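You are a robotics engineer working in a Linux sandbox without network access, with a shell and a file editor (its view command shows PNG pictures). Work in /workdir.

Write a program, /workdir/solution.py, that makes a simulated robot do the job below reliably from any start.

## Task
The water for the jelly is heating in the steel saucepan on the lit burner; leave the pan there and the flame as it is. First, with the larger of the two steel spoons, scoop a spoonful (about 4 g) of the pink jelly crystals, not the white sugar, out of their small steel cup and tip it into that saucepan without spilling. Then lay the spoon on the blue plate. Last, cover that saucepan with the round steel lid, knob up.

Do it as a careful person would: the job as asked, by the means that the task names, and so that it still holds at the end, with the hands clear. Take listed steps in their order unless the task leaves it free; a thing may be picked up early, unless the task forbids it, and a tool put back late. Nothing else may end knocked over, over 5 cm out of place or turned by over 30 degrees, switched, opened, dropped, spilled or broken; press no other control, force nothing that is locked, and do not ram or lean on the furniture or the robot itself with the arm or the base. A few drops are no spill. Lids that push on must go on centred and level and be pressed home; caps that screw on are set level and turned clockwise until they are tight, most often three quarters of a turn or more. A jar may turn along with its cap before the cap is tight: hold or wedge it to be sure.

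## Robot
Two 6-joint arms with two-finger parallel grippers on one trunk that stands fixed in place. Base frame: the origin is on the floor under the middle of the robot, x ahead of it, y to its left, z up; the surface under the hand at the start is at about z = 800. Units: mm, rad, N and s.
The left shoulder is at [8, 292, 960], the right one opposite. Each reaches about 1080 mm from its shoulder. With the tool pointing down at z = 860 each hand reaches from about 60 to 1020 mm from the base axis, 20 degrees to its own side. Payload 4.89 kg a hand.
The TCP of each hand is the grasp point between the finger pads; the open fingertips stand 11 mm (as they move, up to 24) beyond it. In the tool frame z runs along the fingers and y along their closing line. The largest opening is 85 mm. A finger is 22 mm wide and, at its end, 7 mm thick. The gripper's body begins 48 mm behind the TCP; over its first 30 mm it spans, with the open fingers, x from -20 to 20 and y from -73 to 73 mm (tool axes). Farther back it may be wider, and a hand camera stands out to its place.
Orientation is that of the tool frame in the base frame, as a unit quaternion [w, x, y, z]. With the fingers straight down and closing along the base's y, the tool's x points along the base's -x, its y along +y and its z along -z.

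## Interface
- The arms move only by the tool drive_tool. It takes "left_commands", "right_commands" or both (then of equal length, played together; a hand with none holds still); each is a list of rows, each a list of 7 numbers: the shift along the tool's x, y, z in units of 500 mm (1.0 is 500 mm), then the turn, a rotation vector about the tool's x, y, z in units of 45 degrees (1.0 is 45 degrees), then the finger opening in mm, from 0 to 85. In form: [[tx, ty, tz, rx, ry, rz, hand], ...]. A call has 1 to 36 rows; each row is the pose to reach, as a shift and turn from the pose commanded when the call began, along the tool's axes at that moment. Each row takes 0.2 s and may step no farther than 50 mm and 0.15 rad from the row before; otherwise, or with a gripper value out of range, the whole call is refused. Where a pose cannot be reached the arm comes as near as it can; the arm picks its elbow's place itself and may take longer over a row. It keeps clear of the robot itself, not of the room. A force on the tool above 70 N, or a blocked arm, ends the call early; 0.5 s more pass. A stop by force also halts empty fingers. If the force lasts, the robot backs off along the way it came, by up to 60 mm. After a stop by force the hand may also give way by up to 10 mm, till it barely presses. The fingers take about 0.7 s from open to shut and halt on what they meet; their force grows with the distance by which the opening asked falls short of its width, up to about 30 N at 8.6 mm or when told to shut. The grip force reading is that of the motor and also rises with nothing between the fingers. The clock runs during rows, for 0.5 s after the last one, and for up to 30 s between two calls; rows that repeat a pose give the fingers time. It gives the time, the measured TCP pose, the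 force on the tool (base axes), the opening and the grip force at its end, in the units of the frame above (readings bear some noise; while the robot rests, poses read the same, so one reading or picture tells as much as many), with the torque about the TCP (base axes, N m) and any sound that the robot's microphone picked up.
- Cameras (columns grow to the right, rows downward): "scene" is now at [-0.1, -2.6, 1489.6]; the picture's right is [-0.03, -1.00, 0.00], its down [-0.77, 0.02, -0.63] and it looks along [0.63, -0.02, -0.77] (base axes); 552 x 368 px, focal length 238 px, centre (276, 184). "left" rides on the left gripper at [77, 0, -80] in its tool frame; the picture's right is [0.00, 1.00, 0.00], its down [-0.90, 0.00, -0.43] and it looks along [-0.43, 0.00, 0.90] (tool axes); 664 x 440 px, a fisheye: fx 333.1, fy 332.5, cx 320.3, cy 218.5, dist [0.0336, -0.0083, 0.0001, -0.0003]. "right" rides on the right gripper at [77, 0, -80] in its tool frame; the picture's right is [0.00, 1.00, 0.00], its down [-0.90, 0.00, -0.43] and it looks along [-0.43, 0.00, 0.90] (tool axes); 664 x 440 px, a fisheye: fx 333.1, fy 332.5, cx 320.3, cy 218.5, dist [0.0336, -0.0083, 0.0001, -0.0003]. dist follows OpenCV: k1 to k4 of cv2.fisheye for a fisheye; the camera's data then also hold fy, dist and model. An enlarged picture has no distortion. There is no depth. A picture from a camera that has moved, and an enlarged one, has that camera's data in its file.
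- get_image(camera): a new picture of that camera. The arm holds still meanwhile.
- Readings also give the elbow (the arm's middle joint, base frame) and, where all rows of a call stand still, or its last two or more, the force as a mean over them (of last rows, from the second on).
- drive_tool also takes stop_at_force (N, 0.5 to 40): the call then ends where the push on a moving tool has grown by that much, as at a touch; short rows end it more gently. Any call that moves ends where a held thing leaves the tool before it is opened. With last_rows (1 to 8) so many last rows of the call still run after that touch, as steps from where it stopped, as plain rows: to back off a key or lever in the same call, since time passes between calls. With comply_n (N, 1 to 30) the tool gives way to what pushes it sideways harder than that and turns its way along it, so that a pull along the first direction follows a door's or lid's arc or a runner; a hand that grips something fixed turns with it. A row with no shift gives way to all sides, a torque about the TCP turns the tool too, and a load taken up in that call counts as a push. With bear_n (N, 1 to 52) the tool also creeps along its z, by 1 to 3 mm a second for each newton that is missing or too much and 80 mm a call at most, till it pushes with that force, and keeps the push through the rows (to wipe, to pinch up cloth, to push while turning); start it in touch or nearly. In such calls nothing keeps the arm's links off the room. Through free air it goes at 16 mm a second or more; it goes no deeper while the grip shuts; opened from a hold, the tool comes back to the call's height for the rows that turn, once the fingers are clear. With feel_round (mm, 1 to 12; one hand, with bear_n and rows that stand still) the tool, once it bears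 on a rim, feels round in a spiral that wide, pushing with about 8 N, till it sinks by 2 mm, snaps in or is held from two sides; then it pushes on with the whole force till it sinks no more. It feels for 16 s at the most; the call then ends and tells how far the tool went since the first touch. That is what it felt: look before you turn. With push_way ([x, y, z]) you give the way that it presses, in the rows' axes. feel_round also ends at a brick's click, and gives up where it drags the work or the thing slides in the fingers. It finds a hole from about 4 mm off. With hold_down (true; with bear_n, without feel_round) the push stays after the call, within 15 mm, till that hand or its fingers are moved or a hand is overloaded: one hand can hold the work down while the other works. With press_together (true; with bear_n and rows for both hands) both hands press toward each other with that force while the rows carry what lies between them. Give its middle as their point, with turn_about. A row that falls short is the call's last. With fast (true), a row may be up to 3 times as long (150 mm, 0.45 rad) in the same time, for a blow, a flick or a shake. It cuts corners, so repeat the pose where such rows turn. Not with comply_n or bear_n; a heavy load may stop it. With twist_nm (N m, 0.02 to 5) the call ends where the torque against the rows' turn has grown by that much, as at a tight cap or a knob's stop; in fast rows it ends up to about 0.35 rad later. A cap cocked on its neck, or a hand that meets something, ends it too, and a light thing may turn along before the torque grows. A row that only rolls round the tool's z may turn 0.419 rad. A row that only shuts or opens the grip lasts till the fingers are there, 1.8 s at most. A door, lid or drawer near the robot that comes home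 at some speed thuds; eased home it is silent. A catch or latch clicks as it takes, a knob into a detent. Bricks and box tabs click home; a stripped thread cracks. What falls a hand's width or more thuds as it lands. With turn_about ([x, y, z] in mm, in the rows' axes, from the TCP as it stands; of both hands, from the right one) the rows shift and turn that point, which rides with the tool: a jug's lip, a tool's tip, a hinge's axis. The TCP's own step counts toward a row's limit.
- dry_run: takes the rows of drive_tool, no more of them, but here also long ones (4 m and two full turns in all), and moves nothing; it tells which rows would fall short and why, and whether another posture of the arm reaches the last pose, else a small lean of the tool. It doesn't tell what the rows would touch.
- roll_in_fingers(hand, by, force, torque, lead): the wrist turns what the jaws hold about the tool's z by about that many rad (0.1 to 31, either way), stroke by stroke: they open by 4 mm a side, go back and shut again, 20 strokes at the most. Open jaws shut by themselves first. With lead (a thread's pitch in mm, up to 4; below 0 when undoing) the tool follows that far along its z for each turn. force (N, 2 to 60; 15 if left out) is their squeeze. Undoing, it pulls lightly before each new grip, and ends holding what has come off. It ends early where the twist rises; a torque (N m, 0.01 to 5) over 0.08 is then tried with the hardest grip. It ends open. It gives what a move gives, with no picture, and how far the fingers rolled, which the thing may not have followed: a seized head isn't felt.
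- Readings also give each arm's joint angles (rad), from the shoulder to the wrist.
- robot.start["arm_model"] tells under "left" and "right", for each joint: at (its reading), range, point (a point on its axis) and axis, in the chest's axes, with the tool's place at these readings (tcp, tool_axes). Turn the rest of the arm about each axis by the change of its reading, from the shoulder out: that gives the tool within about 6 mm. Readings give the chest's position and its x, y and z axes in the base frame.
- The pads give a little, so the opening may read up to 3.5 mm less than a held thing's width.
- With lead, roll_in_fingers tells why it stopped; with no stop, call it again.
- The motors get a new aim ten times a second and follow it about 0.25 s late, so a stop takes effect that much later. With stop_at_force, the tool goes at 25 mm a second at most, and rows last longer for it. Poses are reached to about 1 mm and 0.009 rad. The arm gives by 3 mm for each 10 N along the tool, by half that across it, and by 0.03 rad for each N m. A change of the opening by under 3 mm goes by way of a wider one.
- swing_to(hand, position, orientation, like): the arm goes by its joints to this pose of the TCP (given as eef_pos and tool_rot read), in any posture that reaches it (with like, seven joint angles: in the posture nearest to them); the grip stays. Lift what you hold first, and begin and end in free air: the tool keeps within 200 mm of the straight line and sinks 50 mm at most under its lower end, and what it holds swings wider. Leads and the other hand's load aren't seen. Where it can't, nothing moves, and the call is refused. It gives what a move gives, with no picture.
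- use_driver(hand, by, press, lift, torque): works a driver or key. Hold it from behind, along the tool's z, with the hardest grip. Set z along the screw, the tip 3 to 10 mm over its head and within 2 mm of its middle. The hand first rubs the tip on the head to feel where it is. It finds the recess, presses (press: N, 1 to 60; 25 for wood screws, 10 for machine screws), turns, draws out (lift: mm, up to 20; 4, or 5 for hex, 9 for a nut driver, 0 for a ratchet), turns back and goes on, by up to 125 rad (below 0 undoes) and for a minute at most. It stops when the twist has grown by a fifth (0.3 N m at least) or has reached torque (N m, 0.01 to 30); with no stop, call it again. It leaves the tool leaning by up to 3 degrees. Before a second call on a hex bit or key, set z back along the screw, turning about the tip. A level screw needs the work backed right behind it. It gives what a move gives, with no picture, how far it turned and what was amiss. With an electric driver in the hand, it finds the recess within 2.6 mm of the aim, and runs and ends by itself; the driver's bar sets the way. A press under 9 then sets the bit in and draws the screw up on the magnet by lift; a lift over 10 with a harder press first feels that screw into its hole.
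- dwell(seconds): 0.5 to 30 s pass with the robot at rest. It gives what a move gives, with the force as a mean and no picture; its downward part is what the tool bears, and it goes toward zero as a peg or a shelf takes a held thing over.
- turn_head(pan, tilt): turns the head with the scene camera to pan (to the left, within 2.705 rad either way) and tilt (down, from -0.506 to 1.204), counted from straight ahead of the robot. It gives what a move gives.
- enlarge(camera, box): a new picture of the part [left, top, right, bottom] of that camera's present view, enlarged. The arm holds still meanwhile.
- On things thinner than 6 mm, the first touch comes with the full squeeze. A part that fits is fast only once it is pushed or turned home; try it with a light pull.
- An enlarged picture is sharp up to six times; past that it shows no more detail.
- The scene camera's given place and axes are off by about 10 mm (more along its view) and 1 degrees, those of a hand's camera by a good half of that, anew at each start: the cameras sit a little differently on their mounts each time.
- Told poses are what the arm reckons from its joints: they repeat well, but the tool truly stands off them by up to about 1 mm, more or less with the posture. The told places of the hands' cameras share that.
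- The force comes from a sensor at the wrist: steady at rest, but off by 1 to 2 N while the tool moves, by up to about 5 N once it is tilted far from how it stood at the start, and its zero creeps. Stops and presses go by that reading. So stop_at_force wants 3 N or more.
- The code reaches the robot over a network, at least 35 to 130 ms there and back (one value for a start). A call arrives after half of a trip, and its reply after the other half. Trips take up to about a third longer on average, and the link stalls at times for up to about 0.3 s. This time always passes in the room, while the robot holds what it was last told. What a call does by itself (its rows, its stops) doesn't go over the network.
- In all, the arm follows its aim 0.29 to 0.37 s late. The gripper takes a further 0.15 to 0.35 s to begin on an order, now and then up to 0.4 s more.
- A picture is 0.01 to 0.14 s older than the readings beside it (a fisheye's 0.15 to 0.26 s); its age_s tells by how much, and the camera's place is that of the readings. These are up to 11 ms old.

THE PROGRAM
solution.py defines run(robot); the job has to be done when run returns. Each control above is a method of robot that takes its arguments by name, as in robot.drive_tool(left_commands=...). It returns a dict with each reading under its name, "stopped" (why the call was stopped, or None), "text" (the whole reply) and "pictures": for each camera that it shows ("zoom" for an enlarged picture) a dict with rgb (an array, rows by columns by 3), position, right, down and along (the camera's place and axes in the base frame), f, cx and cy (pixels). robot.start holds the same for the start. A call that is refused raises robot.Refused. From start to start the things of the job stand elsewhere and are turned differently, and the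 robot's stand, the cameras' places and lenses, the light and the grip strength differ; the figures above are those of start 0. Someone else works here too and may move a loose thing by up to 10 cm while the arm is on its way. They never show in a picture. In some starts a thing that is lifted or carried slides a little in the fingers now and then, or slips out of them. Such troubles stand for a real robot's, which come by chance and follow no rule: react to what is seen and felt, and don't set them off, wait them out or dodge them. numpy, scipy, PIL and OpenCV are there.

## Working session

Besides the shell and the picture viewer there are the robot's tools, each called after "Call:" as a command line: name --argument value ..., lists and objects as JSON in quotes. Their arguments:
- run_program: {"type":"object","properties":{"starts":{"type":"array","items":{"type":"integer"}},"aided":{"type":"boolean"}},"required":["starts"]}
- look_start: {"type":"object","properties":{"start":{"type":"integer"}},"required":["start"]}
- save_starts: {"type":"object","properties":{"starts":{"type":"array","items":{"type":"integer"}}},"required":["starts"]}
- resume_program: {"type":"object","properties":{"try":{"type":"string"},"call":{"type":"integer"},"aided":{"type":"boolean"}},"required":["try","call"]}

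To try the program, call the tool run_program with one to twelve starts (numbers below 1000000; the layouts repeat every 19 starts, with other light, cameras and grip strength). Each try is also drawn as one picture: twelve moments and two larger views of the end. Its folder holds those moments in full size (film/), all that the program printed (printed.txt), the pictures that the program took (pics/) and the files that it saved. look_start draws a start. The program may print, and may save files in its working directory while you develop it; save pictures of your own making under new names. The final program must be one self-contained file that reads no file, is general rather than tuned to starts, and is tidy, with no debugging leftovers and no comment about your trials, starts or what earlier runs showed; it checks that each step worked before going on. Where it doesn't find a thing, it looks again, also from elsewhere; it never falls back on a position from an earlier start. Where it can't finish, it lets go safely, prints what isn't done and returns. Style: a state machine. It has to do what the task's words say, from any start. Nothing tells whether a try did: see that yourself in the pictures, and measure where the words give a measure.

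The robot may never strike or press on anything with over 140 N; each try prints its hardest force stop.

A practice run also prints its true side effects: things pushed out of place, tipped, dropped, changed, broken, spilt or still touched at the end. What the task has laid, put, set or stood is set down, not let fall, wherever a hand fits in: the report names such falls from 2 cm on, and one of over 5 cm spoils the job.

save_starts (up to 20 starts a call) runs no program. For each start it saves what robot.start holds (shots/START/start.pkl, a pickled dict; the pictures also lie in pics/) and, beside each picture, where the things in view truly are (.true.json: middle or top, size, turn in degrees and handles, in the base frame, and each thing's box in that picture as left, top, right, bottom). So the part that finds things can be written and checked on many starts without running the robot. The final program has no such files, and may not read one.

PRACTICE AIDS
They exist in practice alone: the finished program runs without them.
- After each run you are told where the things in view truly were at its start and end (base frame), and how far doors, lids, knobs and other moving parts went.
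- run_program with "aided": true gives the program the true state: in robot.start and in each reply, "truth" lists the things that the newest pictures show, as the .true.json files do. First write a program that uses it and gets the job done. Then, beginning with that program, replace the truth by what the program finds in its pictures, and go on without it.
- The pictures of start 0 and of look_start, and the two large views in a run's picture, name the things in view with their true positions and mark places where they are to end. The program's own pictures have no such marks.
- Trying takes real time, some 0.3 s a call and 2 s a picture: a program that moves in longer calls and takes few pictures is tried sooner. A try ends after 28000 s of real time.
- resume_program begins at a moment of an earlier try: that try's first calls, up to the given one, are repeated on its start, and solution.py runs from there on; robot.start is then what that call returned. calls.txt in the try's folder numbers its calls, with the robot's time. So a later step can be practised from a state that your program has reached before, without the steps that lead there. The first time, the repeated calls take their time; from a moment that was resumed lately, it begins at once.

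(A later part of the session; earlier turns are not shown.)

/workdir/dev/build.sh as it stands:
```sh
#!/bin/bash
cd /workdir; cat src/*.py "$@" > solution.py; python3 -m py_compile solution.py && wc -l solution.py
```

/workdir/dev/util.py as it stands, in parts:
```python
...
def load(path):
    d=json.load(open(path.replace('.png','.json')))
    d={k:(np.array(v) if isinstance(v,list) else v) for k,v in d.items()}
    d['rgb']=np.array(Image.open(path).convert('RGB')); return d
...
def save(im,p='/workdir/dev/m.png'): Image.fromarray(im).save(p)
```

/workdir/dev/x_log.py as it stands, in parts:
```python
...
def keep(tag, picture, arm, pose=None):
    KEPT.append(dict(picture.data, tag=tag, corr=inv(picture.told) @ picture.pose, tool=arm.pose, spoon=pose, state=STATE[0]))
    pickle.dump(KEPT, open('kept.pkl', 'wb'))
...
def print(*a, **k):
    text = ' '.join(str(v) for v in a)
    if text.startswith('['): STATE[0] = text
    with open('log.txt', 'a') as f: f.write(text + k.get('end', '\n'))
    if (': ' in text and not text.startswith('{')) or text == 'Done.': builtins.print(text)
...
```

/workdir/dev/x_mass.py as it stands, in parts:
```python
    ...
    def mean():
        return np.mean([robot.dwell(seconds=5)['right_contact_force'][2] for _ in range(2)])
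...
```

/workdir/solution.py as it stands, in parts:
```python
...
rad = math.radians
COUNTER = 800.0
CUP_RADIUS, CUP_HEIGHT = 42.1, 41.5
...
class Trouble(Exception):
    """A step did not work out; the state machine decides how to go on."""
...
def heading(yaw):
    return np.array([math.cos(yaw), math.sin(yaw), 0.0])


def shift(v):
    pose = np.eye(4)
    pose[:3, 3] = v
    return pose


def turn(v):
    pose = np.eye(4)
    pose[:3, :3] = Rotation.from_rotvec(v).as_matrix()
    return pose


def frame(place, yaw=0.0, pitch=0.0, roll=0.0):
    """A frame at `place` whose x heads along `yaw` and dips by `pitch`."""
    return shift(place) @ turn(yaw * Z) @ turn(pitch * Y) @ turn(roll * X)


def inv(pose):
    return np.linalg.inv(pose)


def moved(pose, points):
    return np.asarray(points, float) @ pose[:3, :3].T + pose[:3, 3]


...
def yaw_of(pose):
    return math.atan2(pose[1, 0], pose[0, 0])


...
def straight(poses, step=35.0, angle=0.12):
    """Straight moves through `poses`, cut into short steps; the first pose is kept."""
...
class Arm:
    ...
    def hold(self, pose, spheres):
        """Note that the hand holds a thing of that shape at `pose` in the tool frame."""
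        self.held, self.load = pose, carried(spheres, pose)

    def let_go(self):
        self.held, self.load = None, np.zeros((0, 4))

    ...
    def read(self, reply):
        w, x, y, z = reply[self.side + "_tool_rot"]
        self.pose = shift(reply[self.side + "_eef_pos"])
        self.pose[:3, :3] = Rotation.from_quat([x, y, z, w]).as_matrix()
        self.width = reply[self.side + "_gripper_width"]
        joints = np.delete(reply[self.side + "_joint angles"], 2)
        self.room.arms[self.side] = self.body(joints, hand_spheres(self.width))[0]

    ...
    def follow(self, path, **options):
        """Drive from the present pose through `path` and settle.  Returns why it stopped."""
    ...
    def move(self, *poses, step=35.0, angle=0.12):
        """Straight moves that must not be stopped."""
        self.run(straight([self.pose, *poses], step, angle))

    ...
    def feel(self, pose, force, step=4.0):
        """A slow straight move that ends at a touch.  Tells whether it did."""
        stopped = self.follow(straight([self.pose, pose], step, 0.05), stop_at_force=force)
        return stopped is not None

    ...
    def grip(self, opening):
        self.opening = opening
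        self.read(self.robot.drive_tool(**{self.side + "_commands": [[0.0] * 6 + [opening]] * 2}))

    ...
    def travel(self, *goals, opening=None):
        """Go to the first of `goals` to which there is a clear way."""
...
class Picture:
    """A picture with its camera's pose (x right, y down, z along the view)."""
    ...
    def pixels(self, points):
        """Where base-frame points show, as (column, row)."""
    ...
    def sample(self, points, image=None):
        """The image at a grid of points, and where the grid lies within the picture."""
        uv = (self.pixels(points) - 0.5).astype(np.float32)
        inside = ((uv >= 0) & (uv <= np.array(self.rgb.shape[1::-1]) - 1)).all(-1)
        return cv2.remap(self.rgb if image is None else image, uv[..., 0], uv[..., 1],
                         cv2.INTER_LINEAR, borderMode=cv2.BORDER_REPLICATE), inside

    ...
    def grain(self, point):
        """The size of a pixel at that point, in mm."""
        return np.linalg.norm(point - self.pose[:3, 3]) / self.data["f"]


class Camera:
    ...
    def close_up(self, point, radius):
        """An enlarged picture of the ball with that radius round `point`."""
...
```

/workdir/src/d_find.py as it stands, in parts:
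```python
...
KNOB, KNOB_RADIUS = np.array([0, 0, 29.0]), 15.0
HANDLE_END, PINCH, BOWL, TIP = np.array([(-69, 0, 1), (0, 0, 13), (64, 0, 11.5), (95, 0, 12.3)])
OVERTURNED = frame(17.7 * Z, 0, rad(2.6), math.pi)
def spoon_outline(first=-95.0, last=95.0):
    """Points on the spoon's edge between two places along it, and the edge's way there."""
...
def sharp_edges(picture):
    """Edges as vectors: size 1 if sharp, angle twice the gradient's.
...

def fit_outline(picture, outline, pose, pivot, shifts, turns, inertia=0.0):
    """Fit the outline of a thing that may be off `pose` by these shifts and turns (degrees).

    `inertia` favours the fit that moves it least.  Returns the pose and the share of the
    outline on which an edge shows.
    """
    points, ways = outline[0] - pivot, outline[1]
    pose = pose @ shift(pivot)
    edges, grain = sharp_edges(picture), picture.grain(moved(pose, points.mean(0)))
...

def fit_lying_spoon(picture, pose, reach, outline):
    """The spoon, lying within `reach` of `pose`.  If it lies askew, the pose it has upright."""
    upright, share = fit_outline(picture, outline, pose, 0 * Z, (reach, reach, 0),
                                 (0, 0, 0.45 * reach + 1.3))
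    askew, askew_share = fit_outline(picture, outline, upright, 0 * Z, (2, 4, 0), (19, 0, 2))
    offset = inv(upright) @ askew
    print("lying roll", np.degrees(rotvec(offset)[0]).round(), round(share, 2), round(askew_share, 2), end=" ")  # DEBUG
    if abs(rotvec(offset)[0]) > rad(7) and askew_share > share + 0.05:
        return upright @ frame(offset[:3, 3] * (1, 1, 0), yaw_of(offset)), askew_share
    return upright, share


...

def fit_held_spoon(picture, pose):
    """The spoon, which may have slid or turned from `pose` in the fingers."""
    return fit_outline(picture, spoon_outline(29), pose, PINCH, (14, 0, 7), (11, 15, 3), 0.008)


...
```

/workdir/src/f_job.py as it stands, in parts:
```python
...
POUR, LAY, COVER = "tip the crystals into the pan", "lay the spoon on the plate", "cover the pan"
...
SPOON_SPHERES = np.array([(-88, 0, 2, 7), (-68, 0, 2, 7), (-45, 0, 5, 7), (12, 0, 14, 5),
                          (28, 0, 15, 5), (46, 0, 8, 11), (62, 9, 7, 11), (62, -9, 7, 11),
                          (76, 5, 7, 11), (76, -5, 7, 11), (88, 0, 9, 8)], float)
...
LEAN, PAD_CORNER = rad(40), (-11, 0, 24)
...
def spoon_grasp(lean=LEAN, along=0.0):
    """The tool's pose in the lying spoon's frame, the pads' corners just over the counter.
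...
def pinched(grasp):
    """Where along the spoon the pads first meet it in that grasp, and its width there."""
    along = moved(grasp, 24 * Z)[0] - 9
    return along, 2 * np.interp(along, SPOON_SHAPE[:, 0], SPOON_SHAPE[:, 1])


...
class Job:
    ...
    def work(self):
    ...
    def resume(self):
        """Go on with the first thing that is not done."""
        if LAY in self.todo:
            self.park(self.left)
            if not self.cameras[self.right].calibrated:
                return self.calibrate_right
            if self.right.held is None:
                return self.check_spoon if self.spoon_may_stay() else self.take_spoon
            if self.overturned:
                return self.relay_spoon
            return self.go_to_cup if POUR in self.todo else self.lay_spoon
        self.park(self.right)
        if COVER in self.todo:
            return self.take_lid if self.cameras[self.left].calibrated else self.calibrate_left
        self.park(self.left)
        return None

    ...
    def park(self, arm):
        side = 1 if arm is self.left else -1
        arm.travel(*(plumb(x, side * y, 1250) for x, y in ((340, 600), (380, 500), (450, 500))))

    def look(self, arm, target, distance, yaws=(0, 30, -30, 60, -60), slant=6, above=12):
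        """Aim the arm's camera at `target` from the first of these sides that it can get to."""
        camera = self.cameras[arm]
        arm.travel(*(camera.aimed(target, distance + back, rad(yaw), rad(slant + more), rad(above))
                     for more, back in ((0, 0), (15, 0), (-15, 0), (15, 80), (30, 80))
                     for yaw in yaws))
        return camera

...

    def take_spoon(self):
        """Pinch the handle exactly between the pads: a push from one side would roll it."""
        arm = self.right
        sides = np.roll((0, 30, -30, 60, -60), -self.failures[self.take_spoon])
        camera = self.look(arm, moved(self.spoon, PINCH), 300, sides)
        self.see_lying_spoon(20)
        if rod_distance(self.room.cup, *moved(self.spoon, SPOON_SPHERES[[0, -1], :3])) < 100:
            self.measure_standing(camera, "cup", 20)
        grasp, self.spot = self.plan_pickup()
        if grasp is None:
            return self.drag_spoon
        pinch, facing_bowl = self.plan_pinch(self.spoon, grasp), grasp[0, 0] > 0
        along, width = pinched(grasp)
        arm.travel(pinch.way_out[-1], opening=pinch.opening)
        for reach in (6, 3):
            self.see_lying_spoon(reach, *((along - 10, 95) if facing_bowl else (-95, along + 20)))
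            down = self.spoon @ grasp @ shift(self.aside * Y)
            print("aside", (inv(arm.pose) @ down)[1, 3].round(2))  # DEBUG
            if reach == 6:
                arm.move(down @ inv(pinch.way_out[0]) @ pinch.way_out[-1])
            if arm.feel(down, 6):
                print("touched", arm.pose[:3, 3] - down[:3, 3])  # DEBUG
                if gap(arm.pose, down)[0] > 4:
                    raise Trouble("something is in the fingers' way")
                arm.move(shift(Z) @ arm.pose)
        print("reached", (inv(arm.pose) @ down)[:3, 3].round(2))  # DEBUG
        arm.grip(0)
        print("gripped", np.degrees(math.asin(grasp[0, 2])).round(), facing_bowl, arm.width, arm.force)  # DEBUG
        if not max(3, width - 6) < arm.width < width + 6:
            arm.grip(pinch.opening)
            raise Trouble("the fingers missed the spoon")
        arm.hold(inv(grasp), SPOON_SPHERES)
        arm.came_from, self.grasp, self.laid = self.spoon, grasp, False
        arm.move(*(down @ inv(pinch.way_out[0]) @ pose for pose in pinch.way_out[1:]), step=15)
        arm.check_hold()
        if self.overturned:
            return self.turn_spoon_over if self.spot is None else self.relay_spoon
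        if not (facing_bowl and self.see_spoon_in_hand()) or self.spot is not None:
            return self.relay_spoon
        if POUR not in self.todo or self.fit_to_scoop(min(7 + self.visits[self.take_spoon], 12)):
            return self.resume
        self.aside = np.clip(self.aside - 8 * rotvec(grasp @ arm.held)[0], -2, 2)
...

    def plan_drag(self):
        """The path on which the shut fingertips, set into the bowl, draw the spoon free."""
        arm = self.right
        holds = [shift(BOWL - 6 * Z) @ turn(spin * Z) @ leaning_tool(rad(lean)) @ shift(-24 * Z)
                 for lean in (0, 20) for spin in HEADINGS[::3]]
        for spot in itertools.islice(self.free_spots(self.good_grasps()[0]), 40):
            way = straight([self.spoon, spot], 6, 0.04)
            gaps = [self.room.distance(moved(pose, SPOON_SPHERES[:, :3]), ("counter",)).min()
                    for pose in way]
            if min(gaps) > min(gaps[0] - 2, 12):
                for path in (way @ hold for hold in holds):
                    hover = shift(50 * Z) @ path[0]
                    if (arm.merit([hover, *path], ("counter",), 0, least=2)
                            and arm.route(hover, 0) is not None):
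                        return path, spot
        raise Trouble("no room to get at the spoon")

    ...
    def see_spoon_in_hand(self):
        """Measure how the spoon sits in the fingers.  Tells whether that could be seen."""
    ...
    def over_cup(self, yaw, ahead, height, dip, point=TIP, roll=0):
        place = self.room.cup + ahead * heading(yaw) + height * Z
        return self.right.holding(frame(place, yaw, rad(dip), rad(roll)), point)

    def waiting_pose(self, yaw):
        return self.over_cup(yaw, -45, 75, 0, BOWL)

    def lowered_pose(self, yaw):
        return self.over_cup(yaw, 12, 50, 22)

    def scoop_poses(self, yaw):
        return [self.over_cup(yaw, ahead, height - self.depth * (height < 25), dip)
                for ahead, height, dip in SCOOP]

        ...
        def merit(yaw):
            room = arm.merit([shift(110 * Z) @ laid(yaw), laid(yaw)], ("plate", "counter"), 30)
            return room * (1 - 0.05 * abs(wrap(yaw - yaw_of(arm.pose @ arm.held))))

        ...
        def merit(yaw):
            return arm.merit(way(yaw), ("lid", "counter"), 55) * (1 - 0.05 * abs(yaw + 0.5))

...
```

View /tmp/b.png

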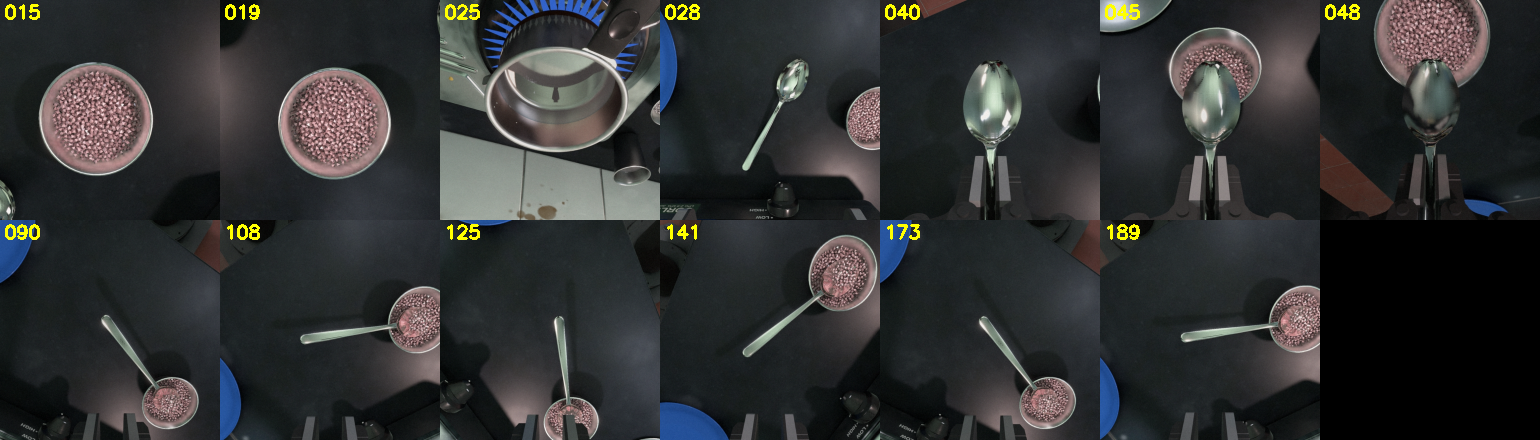

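View /tmp/pour.png

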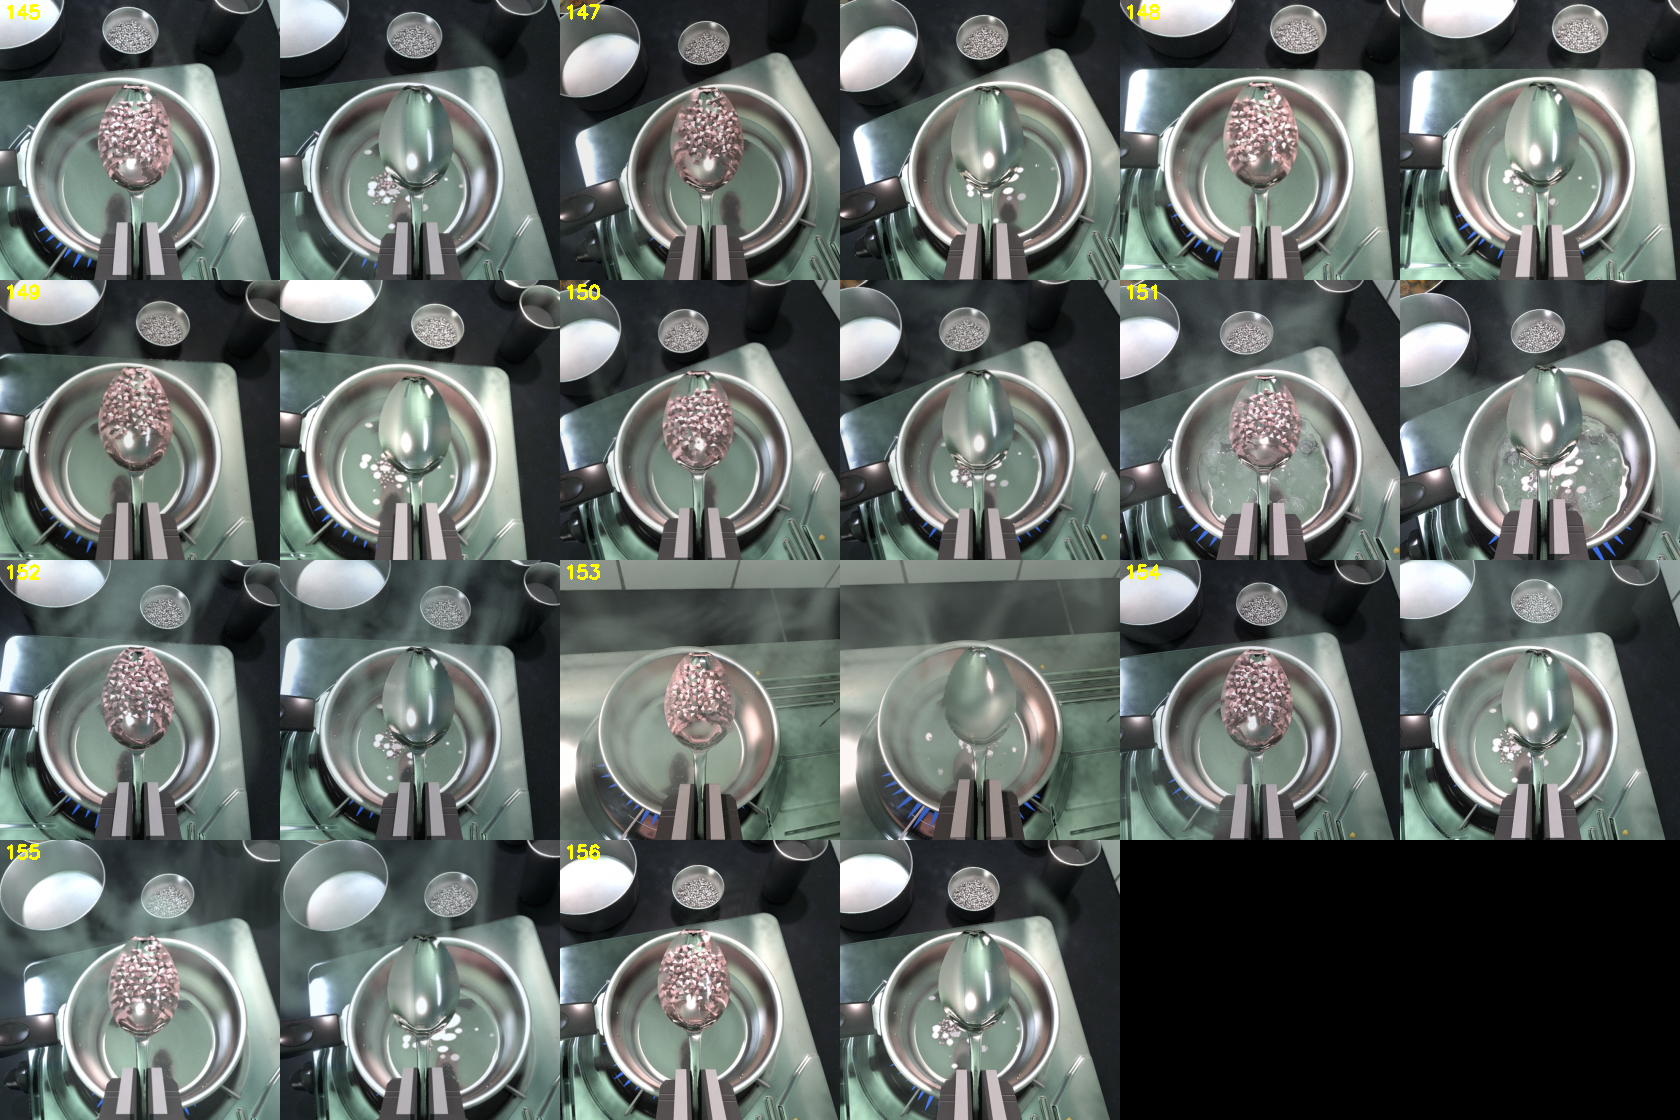

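```bash
cd /workdir && cp solution.py dev/solution_v9.py && rm -rf dev/src_v9 && cp -r src dev/src_v9 && cat dev/x_log.py && python3 - <<'E'
p='/workdir/src/d_find.py'
s=open(p).read()
a=s.index('def fit_outline('); b=s.index('def fit_lying_spoon(')
new='''def agreement(picture, edges, outline, pose, trials, step):
    """For each trial shift and turn of `pose`, how well an edge runs along each outline point."""
    points, ways = (moved(pose, outline[0]), outline[1] @ pose[:3, :3].T)
    along = (picture.pixels(points + ways) - picture.pixels(points)) @ (1, 1j)
    across = -(along / np.abs(along)) ** 2
    blur = max(0.6 * step / picture.grain(points.mean(0)), 0.8)
    soft = cv2.GaussianBlur(edges, (0, 0), blur) * math.hypot(1, blur)
    found = []
    for some in np.array_split(trials, len(trials) // 1000 + 1):
        turned = outline[0] @ Rotation.from_rotvec(some[:, 3:]).as_matrix().transpose(0, 2, 1)
        found.append(picture.sample(moved(pose, turned + some[:, None, :3]), soft)[0])
    found = np.concatenate(found)
    return np.minimum(found[..., 0] * across.real + found[..., 1] * across.imag, 1)


def fit_outline(pictures, outline, pose, pivot, shifts, turns, inertia=0.0):
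    """Fit the outline of a thing that may be off `pose` by these shifts and turns (degrees).

    `inertia` favours the fit that moves it least.  Returns the pose and the share of the
    outline on which an edge shows.
    """
    outline, pose = (outline[0] - pivot, outline[1]), pose @ shift(pivot)
    views = [(picture, sharp_edges(picture)) for picture in pictures]
    swings = np.cross(np.eye(3)[:, None], outline[0])
    levers = np.r_[1, 1, 1, np.sqrt((swings ** 2).sum(-1).mean(-1))]
    reach, gone, step = np.r_[shifts, np.radians(turns)] * levers, np.zeros(6), 1.0
    while np.prod(2 * np.ceil(reach / step) + 1) > 50000:
        step *= 1.1
    while True:
        axes = [np.linspace(-r, r, 2 * math.ceil(r / step - 1e-6) + 1) for r in reach]
        trials = np.stack(np.meshgrid(*axes), axis=-1).reshape(-1, 6) / levers
        agree = np.hstack([agreement(*view, outline, pose, trials, step) for view in views])
        best = (agree.mean(1) - inertia * np.linalg.norm((gone + trials) * levers, axis=1)).argmax()
        pose, gone = pose @ shift(trials[best, :3]) @ turn(trials[best, 3:]), gone + trials[best]
        if step < 0.4:
            return pose @ shift(-pivot), (agree[best] > 0.25).mean()
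        step /= 2
        reach = np.minimum(reach, step * int(20000 ** (1 / np.count_nonzero(reach)) / 2))


'''
new=new.replace("points, ways = (moved(pose, outline[0]), outline[1] @ pose[:3, :3].T)","points, ways = moved(pose, outline[0]), outline[1] @ pose[:3, :3].T")
s=s[:a]+new+s[b:]
s=s.replace("fit_outline(picture, ","fit_outline([picture], ")
s=s.replace('''def fit_held_spoon(''','''def fit_leaning_spoon(pictures, pose, reach):
    """The spoon by its handle alone, off `pose` by up to `reach` and as many degrees."""
    return fit_outline(pictures, spoon_outline(last=20), pose, NECK, (reach, 0.8 * reach, reach / 2),
                       (0, 1.3 * reach, reach))


def fit_held_spoon(''')
s=s.replace('''HANDLE_END, PINCH, BOWL, TIP = np.array([(-69, 0, 1), (0, 0, 13), (64, 0, 11.5), (95, 0, 12.3)])''',
'''HANDLE_END, PINCH, NECK = np.array([(-69, 0, 1), (0, 0, 13), (30, 0, 13.0)])
BOWL, TIP = np.array([(64, 0, 11.5), (95, 0, 12.3)])''')
open(p,'w').write(s)

p='/workdir/src/f_job.py'
s=open(p).read()
old=s[s.index('        arm.grip(0)\n        print("gripped", np.degrees(math.asin'):s.index('        arm.move(*(down @ inv(pinch.way_out[0]) @ pose for pose in pinch.way_out[1:])')]
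s=s.replace(old,'''        self.grip_spoon(grasp)
        arm.came_from, self.laid = self.spoon, False
''')
s=s.replace("        along, width = pinched(grasp)\n        arm.travel(pinch.way_out[-1]","        along = pinched(grasp)[0]\n        arm.travel(pinch.way_out[-1]")
s=s.replace('''    def take_spoon(self):
''','''    def grip_spoon(self, grasp):
        arm, width = self.right, pinched(grasp)[1]
        opening = arm.opening
        arm.grip(0)
        print("gripped", np.degrees(math.asin(grasp[0, 2])).round(), arm.width, arm.force)  # DEBUG
        if not max(3, width - 6) < arm.width < width + 6:
            arm.grip(opening)
            raise Trouble("the fingers missed the spoon")
        arm.hold(inv(grasp), SPOON_SPHERES)
        self.grasp = grasp

    def take_spoon(self):
''')
s=s.replace('''    def plan_drag(self):
''','''    def take_leaning_spoon(self):
        """A spoon lost near the cup may lean on its rim: look from both sides, and take it there."""
        arm, yaw, self.scoop_yaw = self.right, self.scoop_yaw, None
        rim = self.room.cup - CUP_RADIUS * heading(yaw) + CUP_HEIGHT * Z
        middle, pictures = rim - 55 * heading(yaw), []
        for side in (90, -90):
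            yaws = math.degrees(yaw) + side + np.array([0, 25, -25])
            pictures.append(self.look(arm, middle, 260, yaws, 28).close_up(middle, 105))
        pose, share = fit_leaning_spoon(pictures, frame(rim, yaw) @ shift(-NECK), 20)
        print("leaning", moved(pose, 9 * Z).round(1), np.degrees(yaw_of(pose)).round(1), np.degrees(-math.asin(pose[2, 0])).round(1), round(share, 2))  # DEBUG
        for picture in pictures: keep("leaning", picture, arm, pose)  # DEBUG
        if share < 0.68 or moved(pose, NECK)[2] < COUNTER + 30:
            return self.survey
        self.scoop_yaw = yaw
        for lean, along in itertools.product((LEAN, rad(20)), (-12, -20, -27)):
            grasp = spoon_grasp(lean, along)
            if arm.merit([pose @ shift(45 * Z) @ grasp, pose @ grasp], (), 24, least=4):
                break
        else:
            raise Trouble("no room to get at the spoon")
        arm.travel(pose @ shift(45 * Z) @ grasp, opening=24)
        pictures.append(self.cameras[arm].close_up(moved(pose, PINCH), 70))
        pose, share = fit_leaning_spoon(pictures, pose, 2)
        print("leaning", moved(pose, 9 * Z).round(1), np.degrees(yaw_of(pose)).round(1), np.degrees(-math.asin(pose[2, 0])).round(1), round(share, 2), along)  # DEBUG
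        keep("leaning", pictures[-1], arm, pose)  # DEBUG
        if arm.feel(pose @ grasp, 6):
            raise Trouble("something is in the fingers' way")
        self.grip_spoon(grasp)
        self.loaded = True
        arm.move(shift(25 * Z) @ arm.pose, step=5)
        self.see_spoon_in_hand()
        return self.unload

    def plan_drag(self):
''')
s=s.replace('''        if self.right.held is None:
            self.loaded = self.weighed = False
''','''        if self.right.held is None:
            self.loaded = self.weighed = False
            if POUR in self.todo and self.scoop_yaw is not None:
                return self.take_leaning_spoon
''')
open(p,'w').write(s)
E
cat > dev/x_cup.py <<'E'


class Lab(Job):
    """Lets go of the spoon at the cup, to practise taking it there."""
    def __init__(self, robot):
        super().__init__(robot)
        self.k = 0
        self.rng = np.random.default_rng(int(robot.start['pictures']['scene']['rgb'].sum()) % 100000)

    def tell(self):
        r = self.robot.get_image(camera="scene")
        for t in r.get("truth", []):
            if t["name"] in ("steel spoon", "steel cup of jelly crystals"):
                print("TRUE", t["name"][6:11], t["centre"], t["yaw"], t["tilt"])

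    def scoop(self):
        if self.k >= 3:
            self.todo = []
            self.right.move(self.waiting_pose(self.scoop_yaw))
            return self.give_up
        self.k += 1
        arm, yaw = self.right, self.scoop_yaw
        arm.move(self.lowered_pose(yaw), self.scoop_poses(yaw)[0], step=12, angle=0.09)
        self.loaded = True
        path = straight([arm.pose, *self.scoop_poses(yaw), self.over_cup(yaw, 10, 42, 48)], 4, 0.05)
        f = self.rng.uniform(0.1, 1.0)
        arm.follow(path[:max(2, int(f * len(path)))], stop_at_force=12)
        arm.grip(12); arm.let_go()
        print("LET GO at", round(f, 2))
        raise Trouble("lab")

    def take_leaning_spoon(self):
        self.park(self.right)
        self.tell()
        return super().take_leaning_spoon()


def run(robot):
    try:
        Lab(robot).work()
    finally:
        save()
E
```

```text
import builtins, pickle
KEPT = []
def keep(tag, picture, arm, pose=None):
    KEPT.append(dict(picture.data, tag=tag, corr=inv(picture.told) @ picture.pose, tool=arm.pose, spoon=pose, state=STATE[0]))
    pickle.dump(KEPT, open('kept.pkl', 'wb'))
STATE = ['']
def print(*a, **k):
    text = ' '.join(str(v) for v in a)
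    if text.startswith('['): STATE[0] = text
    with open('log.txt', 'a') as f: f.write(text + k.get('end', '\n'))
    if (': ' in text and not text.startswith('{')) or text == 'Done.': builtins.print(text)
def _sag(self, tag):
    arm = self.right; p = self.cameras[arm].take(); pose = arm.pose @ arm.held @ OVERTURNED
    got, share = fit_outline(p, spoon_outline(-30), pose, HANDLE_END, (6, 0, 6), (8, 50, 2))
    print("sag", tag, np.degrees(rotvec(inv(pose) @ got)).round(), round(share, 2), arm.width)
Job.sag = _sag
```

```bash
cd /workdir && python3 - <<'E'
p='dev/x_cup.py'; s=open(p).read()
s=s[:s.index('def run(robot)')]+'def run(robot):\n    Lab(robot).work()\n'
open(p,'w').write(s)
p='dev/x_log.py'; s=open(p).read()
open(p,'w').write(s[:s.index('def _sag')])
E
dev/build.sh dev/x_log.py dev/x_cup.py
```

```text
1741 solution.py
```

Call:
run_program --starts '[13,1,3]' --aided true

```text
start 13: the program ran to its end; ended at 395 s after 166 calls; force stops 0; side effects: none; picture: runs/039_start13/film.png
truly, at the start (base frame, mm): steel spoon middle [570.0, 35.0, 809.0], turned 151.0 degrees; steel cup of jelly crystals middle [564.0, 180.0, 821.0], turned 135.0 degrees; steel saucepan middle [797.0, 56.0, 970.0], turned 175.0 degrees; side plate middle [484.0, -191.0, 810.0], turned 151.0 degrees; saucepan lid middle [497.0, 369.0, 816.0], turned 136.0 degrees
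truly, at the end (base frame, mm): steel spoon middle [547.0, 36.0, 809.0], turned 154.0 degrees; steel cup of jelly crystals middle [564.0, 180.0, 821.0], turned 135.0 degrees; steel saucepan middle [797.0, 56.0, 970.0], turned 175.0 degrees; side plate middle [484.0, -191.0, 810.0], turned 151.0 degrees; saucepan lid middle [497.0, 369.0, 816.0], turned 136.0 degrees
truly, parts that move: left burner knob turns from 0 (shut) to 140 (open) degrees: 90 at the start, 90 to 90 on the way, 90 at the end; right burner knob turns from 0 (shut) to 140 (open) degrees: 0 at the start, 0 to 0 on the way, 0 at the end; right crockery cupboard door turns from 0 (shut) to 108 (open) degrees: 0 at the start, 0 to 0 on the way, 0 at the end
scoop: lab
scoop: lab
scoop: lab
Done.

start 1: the program ran to its end; ended at 501 s after 199 calls; force stops 0; side effects: none; picture: runs/039_start1/film.png
truly, at the start (base frame, mm): steel spoon middle [601.0, -66.0, 809.0], turned 26.0 degrees; steel cup of jelly crystals middle [649.0, 79.0, 821.0], turned 169.0 degrees; steel saucepan middle [847.0, 6.0, 970.0], turned 175.0 degrees; side plate middle [575.0, -282.0, 810.0], turned 145.0 degrees; saucepan lid middle [528.0, 299.0, 816.0], turned -44.0 degrees
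truly, at the end (base frame, mm): steel spoon middle [600.0, -13.0, 809.0], turned -18.0 degrees; steel cup of jelly crystals middle [649.0, 79.0, 821.0], turned 169.0 degrees; steel saucepan middle [848.0, -1.0, 970.0], turned 179.0 degrees; side plate middle [575.0, -282.0, 810.0], turned 145.0 degrees; saucepan lid middle [528.0, 299.0, 816.0], turned -44.0 degrees
truly, parts that move: left burner knob turns from 0 (shut) to 140 (open) degrees: 90 at the start, 90 to 90 on the way, 90 at the end; right burner knob turns from 0 (shut) to 140 (open) degrees: 0 at the start, 0 to 0 on the way, 0 at the end; right crockery cupboard door turns from 0 (shut) to 108 (open) degrees: 0 at the start, 0 to 0 on the way, 0 at the end
take_spoon: the spoon is not where it was
relay_spoon: right arm: no clear way
scoop: lab
scoop: lab
scoop: lab
Done.

start 3: the program ran to its end; ended at 458 s after 184 calls; force stops 0; side effects: none; picture: runs/039_start3/film.png
truly, at the start (base frame, mm): steel spoon middle [491.0, -31.0, 809.0], turned 15.0 degrees; steel cup of jelly crystals middle [466.0, 97.0, 821.0], turned 178.0 degrees; steel saucepan middle [747.0, 6.0, 970.0], turned 175.0 degrees; side plate middle [424.0, -254.0, 810.0], turned -41.0 degrees; saucepan lid middle [465.0, 424.0, 816.0], turned 54.0 degrees; right burner knob middle [629.0, -352.0, 856.0], turned to 0.0 degrees (shut 0.0, open 140.0); left burner knob middle [629.0, 3.0, 856.0], turned to 90.0 degrees (shut 0.0, open 140.0); pan support middle [806.0, -351.0, 901.0], turned -90.0 degrees; burner head middle [806.0, -351.0, 884.0], turned -90.0 degrees; gas stove middle [805.0, -188.0, 845.0], turned -90.0 degrees
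truly, at the end (base frame, mm): steel spoon middle [506.0, -39.0, 809.0], turned 43.0 degrees; steel cup of jelly crystals middle [466.0, 96.0, 821.0], turned 178.0 degrees; steel saucepan middle [747.0, 6.0, 970.0], turned 175.0 degrees; side plate middle [424.0, -254.0, 810.0], turned -41.0 degrees; saucepan lid middle [465.0, 424.0, 816.0], turned 54.0 degrees
truly, parts that move: right burner knob turns from 0 (shut) to 140 (open) degrees: 0 at the start, 0 to 0 on the way, 0 at the end; left burner knob turns from 0 (shut) to 140 (open) degrees: 90 at the start, 90 to 90 on the way, 90 at the end; right crockery cupboard door turns from 0 (shut) to 108 (open) degrees: 0 at the start, 0 to 0 on the way, 0 at the end
scoop: lab
scoop: lab
scoop: lab
Done.
```

```bash
cd /workdir && for s in 13 1 3; do echo == $s; grep -n "TRUE\|leaning\|LET GO\|unload\|no clear\|dragg" runs/039_start$s/log.txt | cut -c1-190; done; echo; sed -n 3,32p runs/039_start1/log.txt | cut -c1-200
```

```text
== 13
17:[scoop] LET GO at 0.38
19:[recover] [take_leaning_spoon] TRUE spoon [558.0, 114.0, 839.0] 85.0 6
20:TRUE cup o [564.0, 180.0, 821.0] 135.0 0
21:leaning [557.8 112.4 840.2] 85.5 5.8 0.97
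22:leaning [559.2 112.2 838.7] 85.2 5.5 0.81 -12
25:[unload] in hand [2.6 0.  0.3] [ 1. -0. -0.] 0.84 8.5
40:[scoop] LET GO at 0.28
42:[recover] [take_leaning_spoon] TRUE spoon [553.0, 116.0, 839.0] 80.0 5
43:TRUE cup o [564.0, 180.0, 821.0] 135.0 0
44:leaning [552.7 114.6 840.1] 80.3 4.9 0.98
45:leaning [553.9 113.8 838. ] 80.3 4.7 0.8 -12
48:[unload] in hand [3.2 0.1 1.2] [ 2. -0. -1.] 0.88 8.5
63:[scoop] LET GO at 0.34
65:[recover] [take_leaning_spoon] TRUE spoon [554.0, 118.0, 839.0] 80.0 5
66:TRUE cup o [564.0, 180.0, 821.0] 135.0 0
67:leaning [553.4 116.7 839.5] 80.9 4.9 0.98
68:leaning [554.8 116.1 837.7] 80.7 4.8 0.81 -12
71:[unload] in hand [ 3.5 -0.   0.6] [ 1. -1.  0.] 0.85 8.5
== 1
27:[relay_spoon] relay_spoon: right arm: no clear way
32:[scoop] LET GO at 0.52
34:[recover] [take_leaning_spoon] TRUE spoon [610.0, 131.0, 845.0] -55.0 18
35:TRUE cup o [649.0, 79.0, 821.0] 169.0 0
36:leaning [609.4 131.9 845.9] -55.2 18.8 1.0
37:leaning [609.2 132.4 845.8] -55.0 18.8 0.81 -12
40:[unload] in hand [ 2.1 -0.   0.1] [-0. -1. -0.] 0.87 8.5
55:[scoop] LET GO at 0.4
57:[recover] [take_leaning_spoon] TRUE spoon [583.0, 66.0, 842.0] 11.0 11
58:TRUE cup o [649.0, 79.0, 821.0] 169.0 0
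59:leaning [582.5  66.7 843. ] 10.6 10.4 1.0
60:leaning [581.9  67.8 845. ] 10.8 10.8 0.81 -12
63:[unload] in hand [ 3.7  0.4 -1.2] [-8. -0.  1.] 0.85 8.5
78:[scoop] LET GO at 0.54
80:[recover] [take_leaning_spoon] TRUE spoon [583.0, 69.0, 844.0] 7.0 15
81:TRUE cup o [649.0, 79.0, 821.0] 169.0 0
82:leaning [582.5  70.  845.2] 6.5 14.7 1.0
83:leaning [581.9  71.  846.4] 6.5 15.3 0.81 -12
86:[unload] in hand [ 2.9 -0.   0.6] [-9. -0.  2.] 0.8 8.5
== 3
27:[scoop] LET GO at 0.41
29:[recover] [take_leaning_spoon] TRUE spoon [465.0, 32.0, 841.0] 90.0 9
30:TRUE cup o [466.0, 97.0, 821.0] 178.0 0
31:leaning [465.8  31.3 842.1] 90.6 8.4 0.95
32:leaning [465.9  30.7 841.9] 90.4 8.4 0.95 -12
35:[unload] in hand [ 2.9  0.  -2.3] [ 4. -2. -1.] 0.83 8.4
50:[scoop] LET GO at 0.34
52:[recover] [take_leaning_spoon] TRUE spoon [466.0, 35.0, 839.0] 91.0 6
53:TRUE cup o [466.0, 96.0, 821.0] 178.0 0
54:leaning [466.5  33.7 839.8] 91.5 4.9 0.98
55:leaning [466.9  33.7 839.7] 91.3 5.1 0.97 -12
58:[unload] in hand [ 1.7 -0.1 -0. ] [ 4. -1. -1.] 0.89 8.4
73:[scoop] LET GO at 0.93
75:[recover] [take_leaning_spoon] TRUE spoon [468.0, 32.0, 843.0] 92.0 15
76:TRUE cup o [466.0, 96.0, 821.0] 178.0 0
77:leaning [467.7  30.3 844.9] 93.2 14.7 0.94
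78:leaning [468.1  29.8 844.8] 92.9 14.8 0.93 -12
81:[unload] in hand [ 4.   0.2 -2.8] [ 3. -1. -1.] 0.84 8.4

[resume] [calibrate_right] view 1.0 view 1.0 view 1.0 view 1.0 calibrated [648.7  80.  841.5] [ 0.9  1.4 -9.9] 0.35
measure pan 1.0 [916.7   2.6 991.5] [-1.3  0.6  0. ] 0.53
[take_spoon] lying roll -2.0 0.93 0.92 spoon [600.7 -65.3 800. ] 25.9 0.93 over False 0.93 0.86
lying roll 2.0 0.99 1.0 spoon [602.  -65.2 800. ] 26.1 0.99 over False 0.99 0.95
aside -0.02
lying roll 2.0 1.0 0.99 spoon [601.3 -66.1 800. ] 25.9 1.0 over False 1.0 0.84
aside -0.89
reached [ 0.17  0.1  -0.63]
gripped 25.0 7.1 [-0.8 -0.5  0.2]
[relay_spoon] set down [0.1 0.  9.5] [-0.8 -0.9  1.8]
[take_spoon] lying roll 0.0 0.96 0.96 spoon [600.1 -64.4 800. ] 6.1 0.96 over False 0.96 0.88
lying roll 23.0 0.17 0.23 spoon [588.8 -74.3 800. ] 7.2 0.23 over False 0.23 0.16
take_spoon: the spoon is not where it was
[recover] [survey] {'cup': (0.76, array([648.,  84.])), 'plate': (0.73, array([ 572., -282.])), 'lid': (0.85, array([528., 302.])), 'spoon': (0.68, array([644.,   4.]))}
[resume] [take_spoon] lying roll 14.0 0.76 0.85 spoon [644.1   2.3 800. ] 6.7 0.85 over False 0.85 0.79
measure cup 1.0 [649.7  79.6 841.5] [ 1.7 -4.4  0. ] 0.23
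lying roll 12.0 0.64 0.86 spoon [645.8   2.8 800. ] 7.2 0.86 over False 0.86 0.64
aside -0.88
lying roll 14.0 0.64 0.86 spoon [645.2   3.5 800. ] 7.2 0.86 over False 0.86 0.61
aside -1.49
reached [ 0.04  0.61 -0.3 ]
gripped 40.0 7.1 [-1.1 -1.5  0.8]
in hand [-2.   0.3  4.4] [-14.   1.  -0.] 0.9 7.1
bite 16.3 2.3
[relay_spoon] relay_spoon: right arm: no clear way
[recover] [survey] {'cup': (0.72, array([650.,  82.]))}
[resume] [go_to_cup] measure cup 0.79 [649.5  80.  841.5] [-0.5 -1.9  0. ] 0.21
in hand [-2.3  0.3  4.1] [-13.   1.  -0.] 0.93 7.1
bite 16.1 2.7
[scoop] LET GO at 0.52
```

View /workdir/runs/039_start1/film.png

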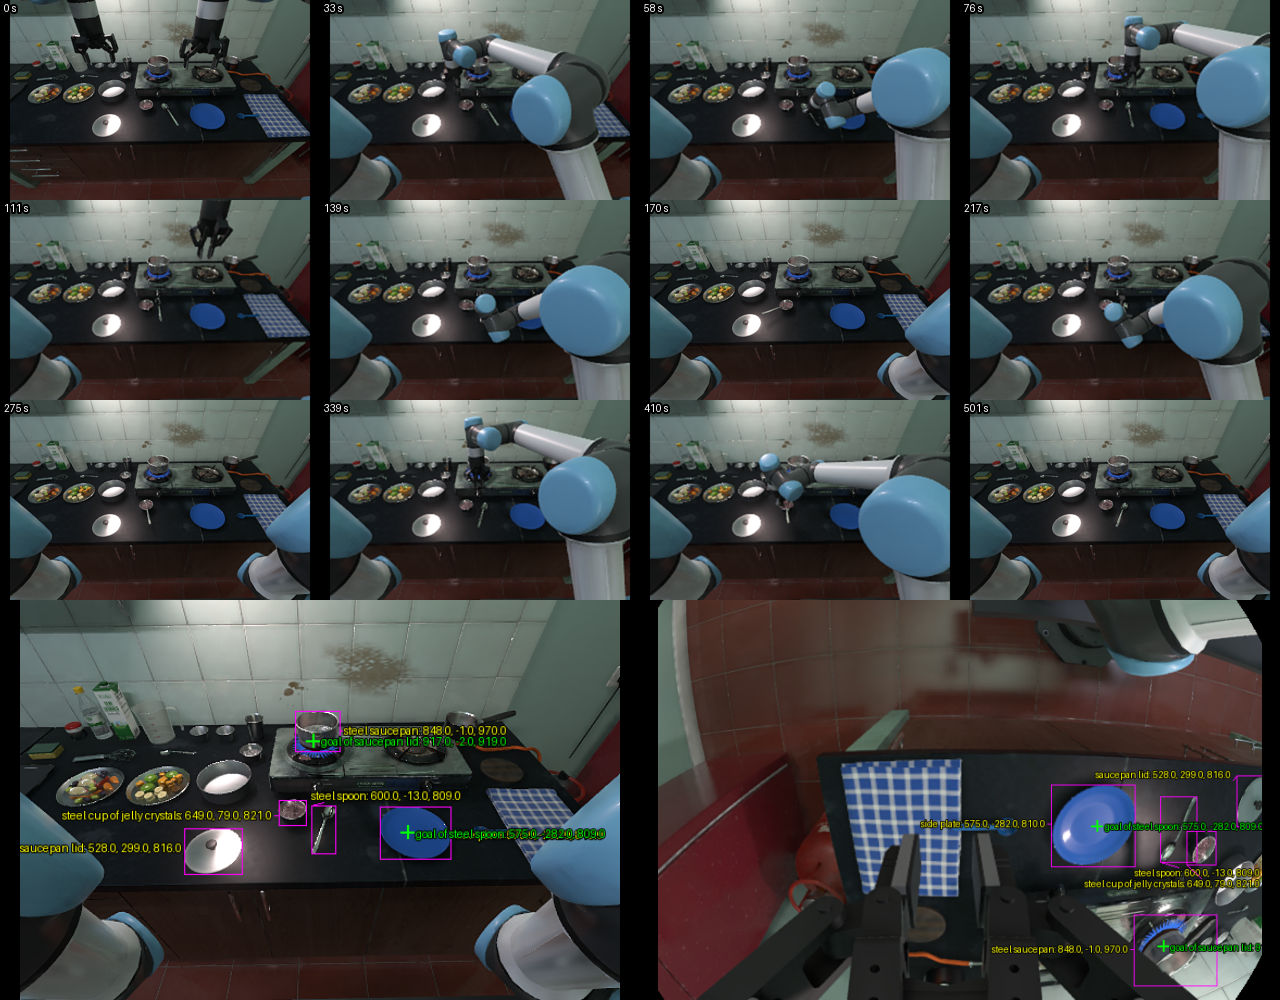

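```bash
cd /workdir && ls runs/039_start1; ls runs/039_start1/pics | grep -c true; ls runs/039_start1/pics | grep png | tr '\n' ' '; echo; awk '{printf "%s %s:%s|", $1, $2, substr($4,1,3)}' runs/039_start1/calls.txt | head -c 2600; python3 - <<'E'
import glob,numpy as np,cv2
from PIL import Image
ims=[]
for f in sorted(glob.glob('/workdir/runs/039_start1/film/*.png')):
    im=np.asarray(Image.open(f).convert('RGB'))[100:170,255:345]
    im=cv2.resize(im,None,fx=3,fy=3,interpolation=cv2.INTER_CUBIC).copy(); cv2.putText(im,f.split('_')[-1][:-4],(4,18),0,0.6,(255,255,0),2); ims.append(im)
Image.fromarray(np.vstack([np.hstack(ims[i:i+6]) for i in (0,6)])).save('/tmp/b.png')
E
```

```text
calls.txt
film
film.png
kept.pkl
log.txt
pics
printed.txt
solution.py
0
000_left.png 000_right.png 000_scene.png 002_right.png 005_left.png 009_right.png 013_zoom.png 015_zoom.png 019_zoom.png 022_zoom.png 023_zoom.png 025_zoom.png 028_zoom.png 031_zoom.png 035_zoom.png 047_zoom.png 051_zoom.png 056_right.png 059_left.png 063_zoom.png 064_zoom.png 068_zoom.png 072_zoom.png 077_zoom.png 080_right.png 084_zoom.png 085_zoom.png 094_scene.png 096_zoom.png 099_zoom.png 101_zoom.png 106_zoom.png 110_zoom.png 118_zoom.png 121_zoom.png 124_zoom.png 129_zoom.png 132_zoom.png 133_zoom.png 142_scene.png 144_zoom.png 147_zoom.png 151_zoom.png 155_zoom.png 159_zoom.png 167_zoom.png 169_zoom.png 172_zoom.png 177_zoom.png 180_zoom.png 181_zoom.png 190_scene.png 192_zoom.png 195_zoom.png 199_zoom.png 203_zoom.png 207_zoom.png 214_zoom.png 217_zoom.png 220_zoom.png 224_zoom.png 227_zoom.png 228_zoom.png 
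1 1.6:dri|2 1.9:get|3 9.0:dri|4 9.1:get|5 16.5:dri|6 18.9:dri|7 19.1:get|8 20.6:dri|9 22.8:dri|10 23.0:enl|11 26.9:dri|12 27.0:enl|13 32.8:dri|14 34.8:dri|15 35.0:enl|16 39.8:dri|17 40.0:enl|18 40.2:enl|19 43.3:dri|20 43.5:enl|21 46.2:dri|22 46.4:enl|23 52.3:dri|24 52.5:enl|25 54.7:dri|26 58.4:dri|27 58.5:enl|28 60.6:dri|29 62.2:dri|30 64.5:dri|31 66.3:dri|32 69.8:dri|33 71.5:dri|34 73.6:dri|35 75.8:dri|36 76.0:enl|37 84.2:dri|38 86.6:dri|39 86.8:enl|40 88.7:dwe|41 94.1:dri|42 96.2:dri|43 96.3:get|44 103.8:dri|45 104.0:get|46 111.1:dri|47 114.3:dri|48 114.5:enl|49 117.3:enl|50 124.7:dri|51 124.8:enl|52 127.4:dri|53 132.0:dri|54 132.2:enl|55 134.3:dri|56 136.3:dri|57 139.2:dri|58 139.3:enl|59 141.1:dwe|60 143.1:dri|61 143.3:get|62 144.8:dri|63 149.0:dri|64 149.2:enl|65 149.4:enl|66 153.6:dri|67 158.3:dri|68 160.1:dri|69 161.2:dwe|70 163.3:dri|71 170.2:dri|72 170.3:get|73 176.3:dri|74 176.5:enl|75 182.1:dri|76 182.3:enl|77 187.6:dri|78 187.7:enl|79 192.3:dri|80 194.2:dri|81 196.4:dri|82 196.6:enl|83 205.3:dri|84 207.7:dri|85 207.9:enl|86 210.1:dri|87 214.0:dri|88 217.4:dri|89 219.7:dri|90 221.8:dri|91 227.6:dri|92 227.8:enl|93 236.4:dri|94 236.6:enl|95 238.9:dri|96 242.6:dri|97 242.7:enl|98 244.8:dri|99 246.7:dri|100 248.9:dri|101 249.2:enl|102 251.2:dri|103 254.0:dri|104 254.2:enl|105 254.4:enl|106 258.6:dri|107 262.5:dri|108 264.2:dri|109 265.3:dwe|110 267.3:dri|111 273.1:dri|112 275.1:dri|113 275.3:get|114 280.8:dri|115 280.9:enl|116 286.4:dri|117 288.2:dri|118 288.4:enl|119 295.9:dri|120 300.4:dri|121 300.6:enl|122 305.0:dri|123 306.8:dri|124 309.0:dri|125 309.2:enl|126 317.8:dri|127 320.7:dri|128 320.8:enl|129 323.1:dri|130 325.9:dri|131 329.3:dri|132 330.9:dri|133 333.0:dri|134 339.5:dri|135 339.6:enl|136 349.5:dri|137 349.6:enl|138 352.2:dri|139 355.8:dri|140 356.0:enl|141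 358.2:dri|142 359.9:dri|143 362.1:dri|144 362.3:enl|145 364.3:dri|146 367.1:dri|147 367.2:enl|148 367.4:enl|149 371.8:dri|150 376.6:dri|151 378.4:dri|152 379.6:dwe|153 381.7:dri|154 387.5:dri|155 389.6:dri|156 389.7:get|157 395.2:dri|158 395.3:enl|159 400.8:dri|160 402.6:dri|161 402.8:enl|162 410.3:dri|163 414.5:dri|164 414.7:enl|165 419.0:dri|166 420.7:dri|167 422.9:dri|168 423.1:enl|169 431.7:dri|170 434.1:dri|171 434.3:enl|172 436.4:dri|173 439.1:dri|174 442.4:dri|175 444.2:dri|176 446.2:dri|177 452.7:dri|178 452.9:enl|179 462.6:dri|180 462.7:enl|181 465.1:dri|182 468.7:dri|183 468.8:enl|184 470.9:dri|185 472.8:dri|186 475.0:dri|187 475.2:enl|188 477.3:dri|189 479.9:dri|190 480.1:enl|191 480.3:enl|192 482.3:dri|193 484.8:dri|194 488.3:dri|195 489.9:dri|196 492.0:dri|197 497.6:d
```

```bash
cd /workdir && python3 - <<'E'
import glob,json,numpy as np,cv2,sys
sys.path.insert(0,'/workdir')
from solution import Picture, Z
import builtins
from PIL import Image
ims=[]
for n in ('002_right','056_right','080_right','000_scene','094_scene','142_scene','190_scene'):
    f='/workdir/runs/039_start1/pics/'+n
    j=json.load(open(f+'.json')); j['rgb']=np.asarray(Image.open(f+'.png').convert('RGB')); p=Picture(j,np.eye(4))
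    y,x=np.meshgrid(np.arange(100,-100,-.9),np.arange(1010,680,-.9))
    im=p.sample(np.stack([x,y,0*x+1000],-1))[0].clip(0,255).astype(np.uint8).copy(); cv2.putText(im,n,(4,18),0,0.6,(255,255,0),2)
    for k in range(20,222,30): im[::6,k]=(0,255,0)
    ims.append(im)
Image.fromarray(np.hstack(ims)).save('/tmp/b.png')
E
```

```text
(no output)
```

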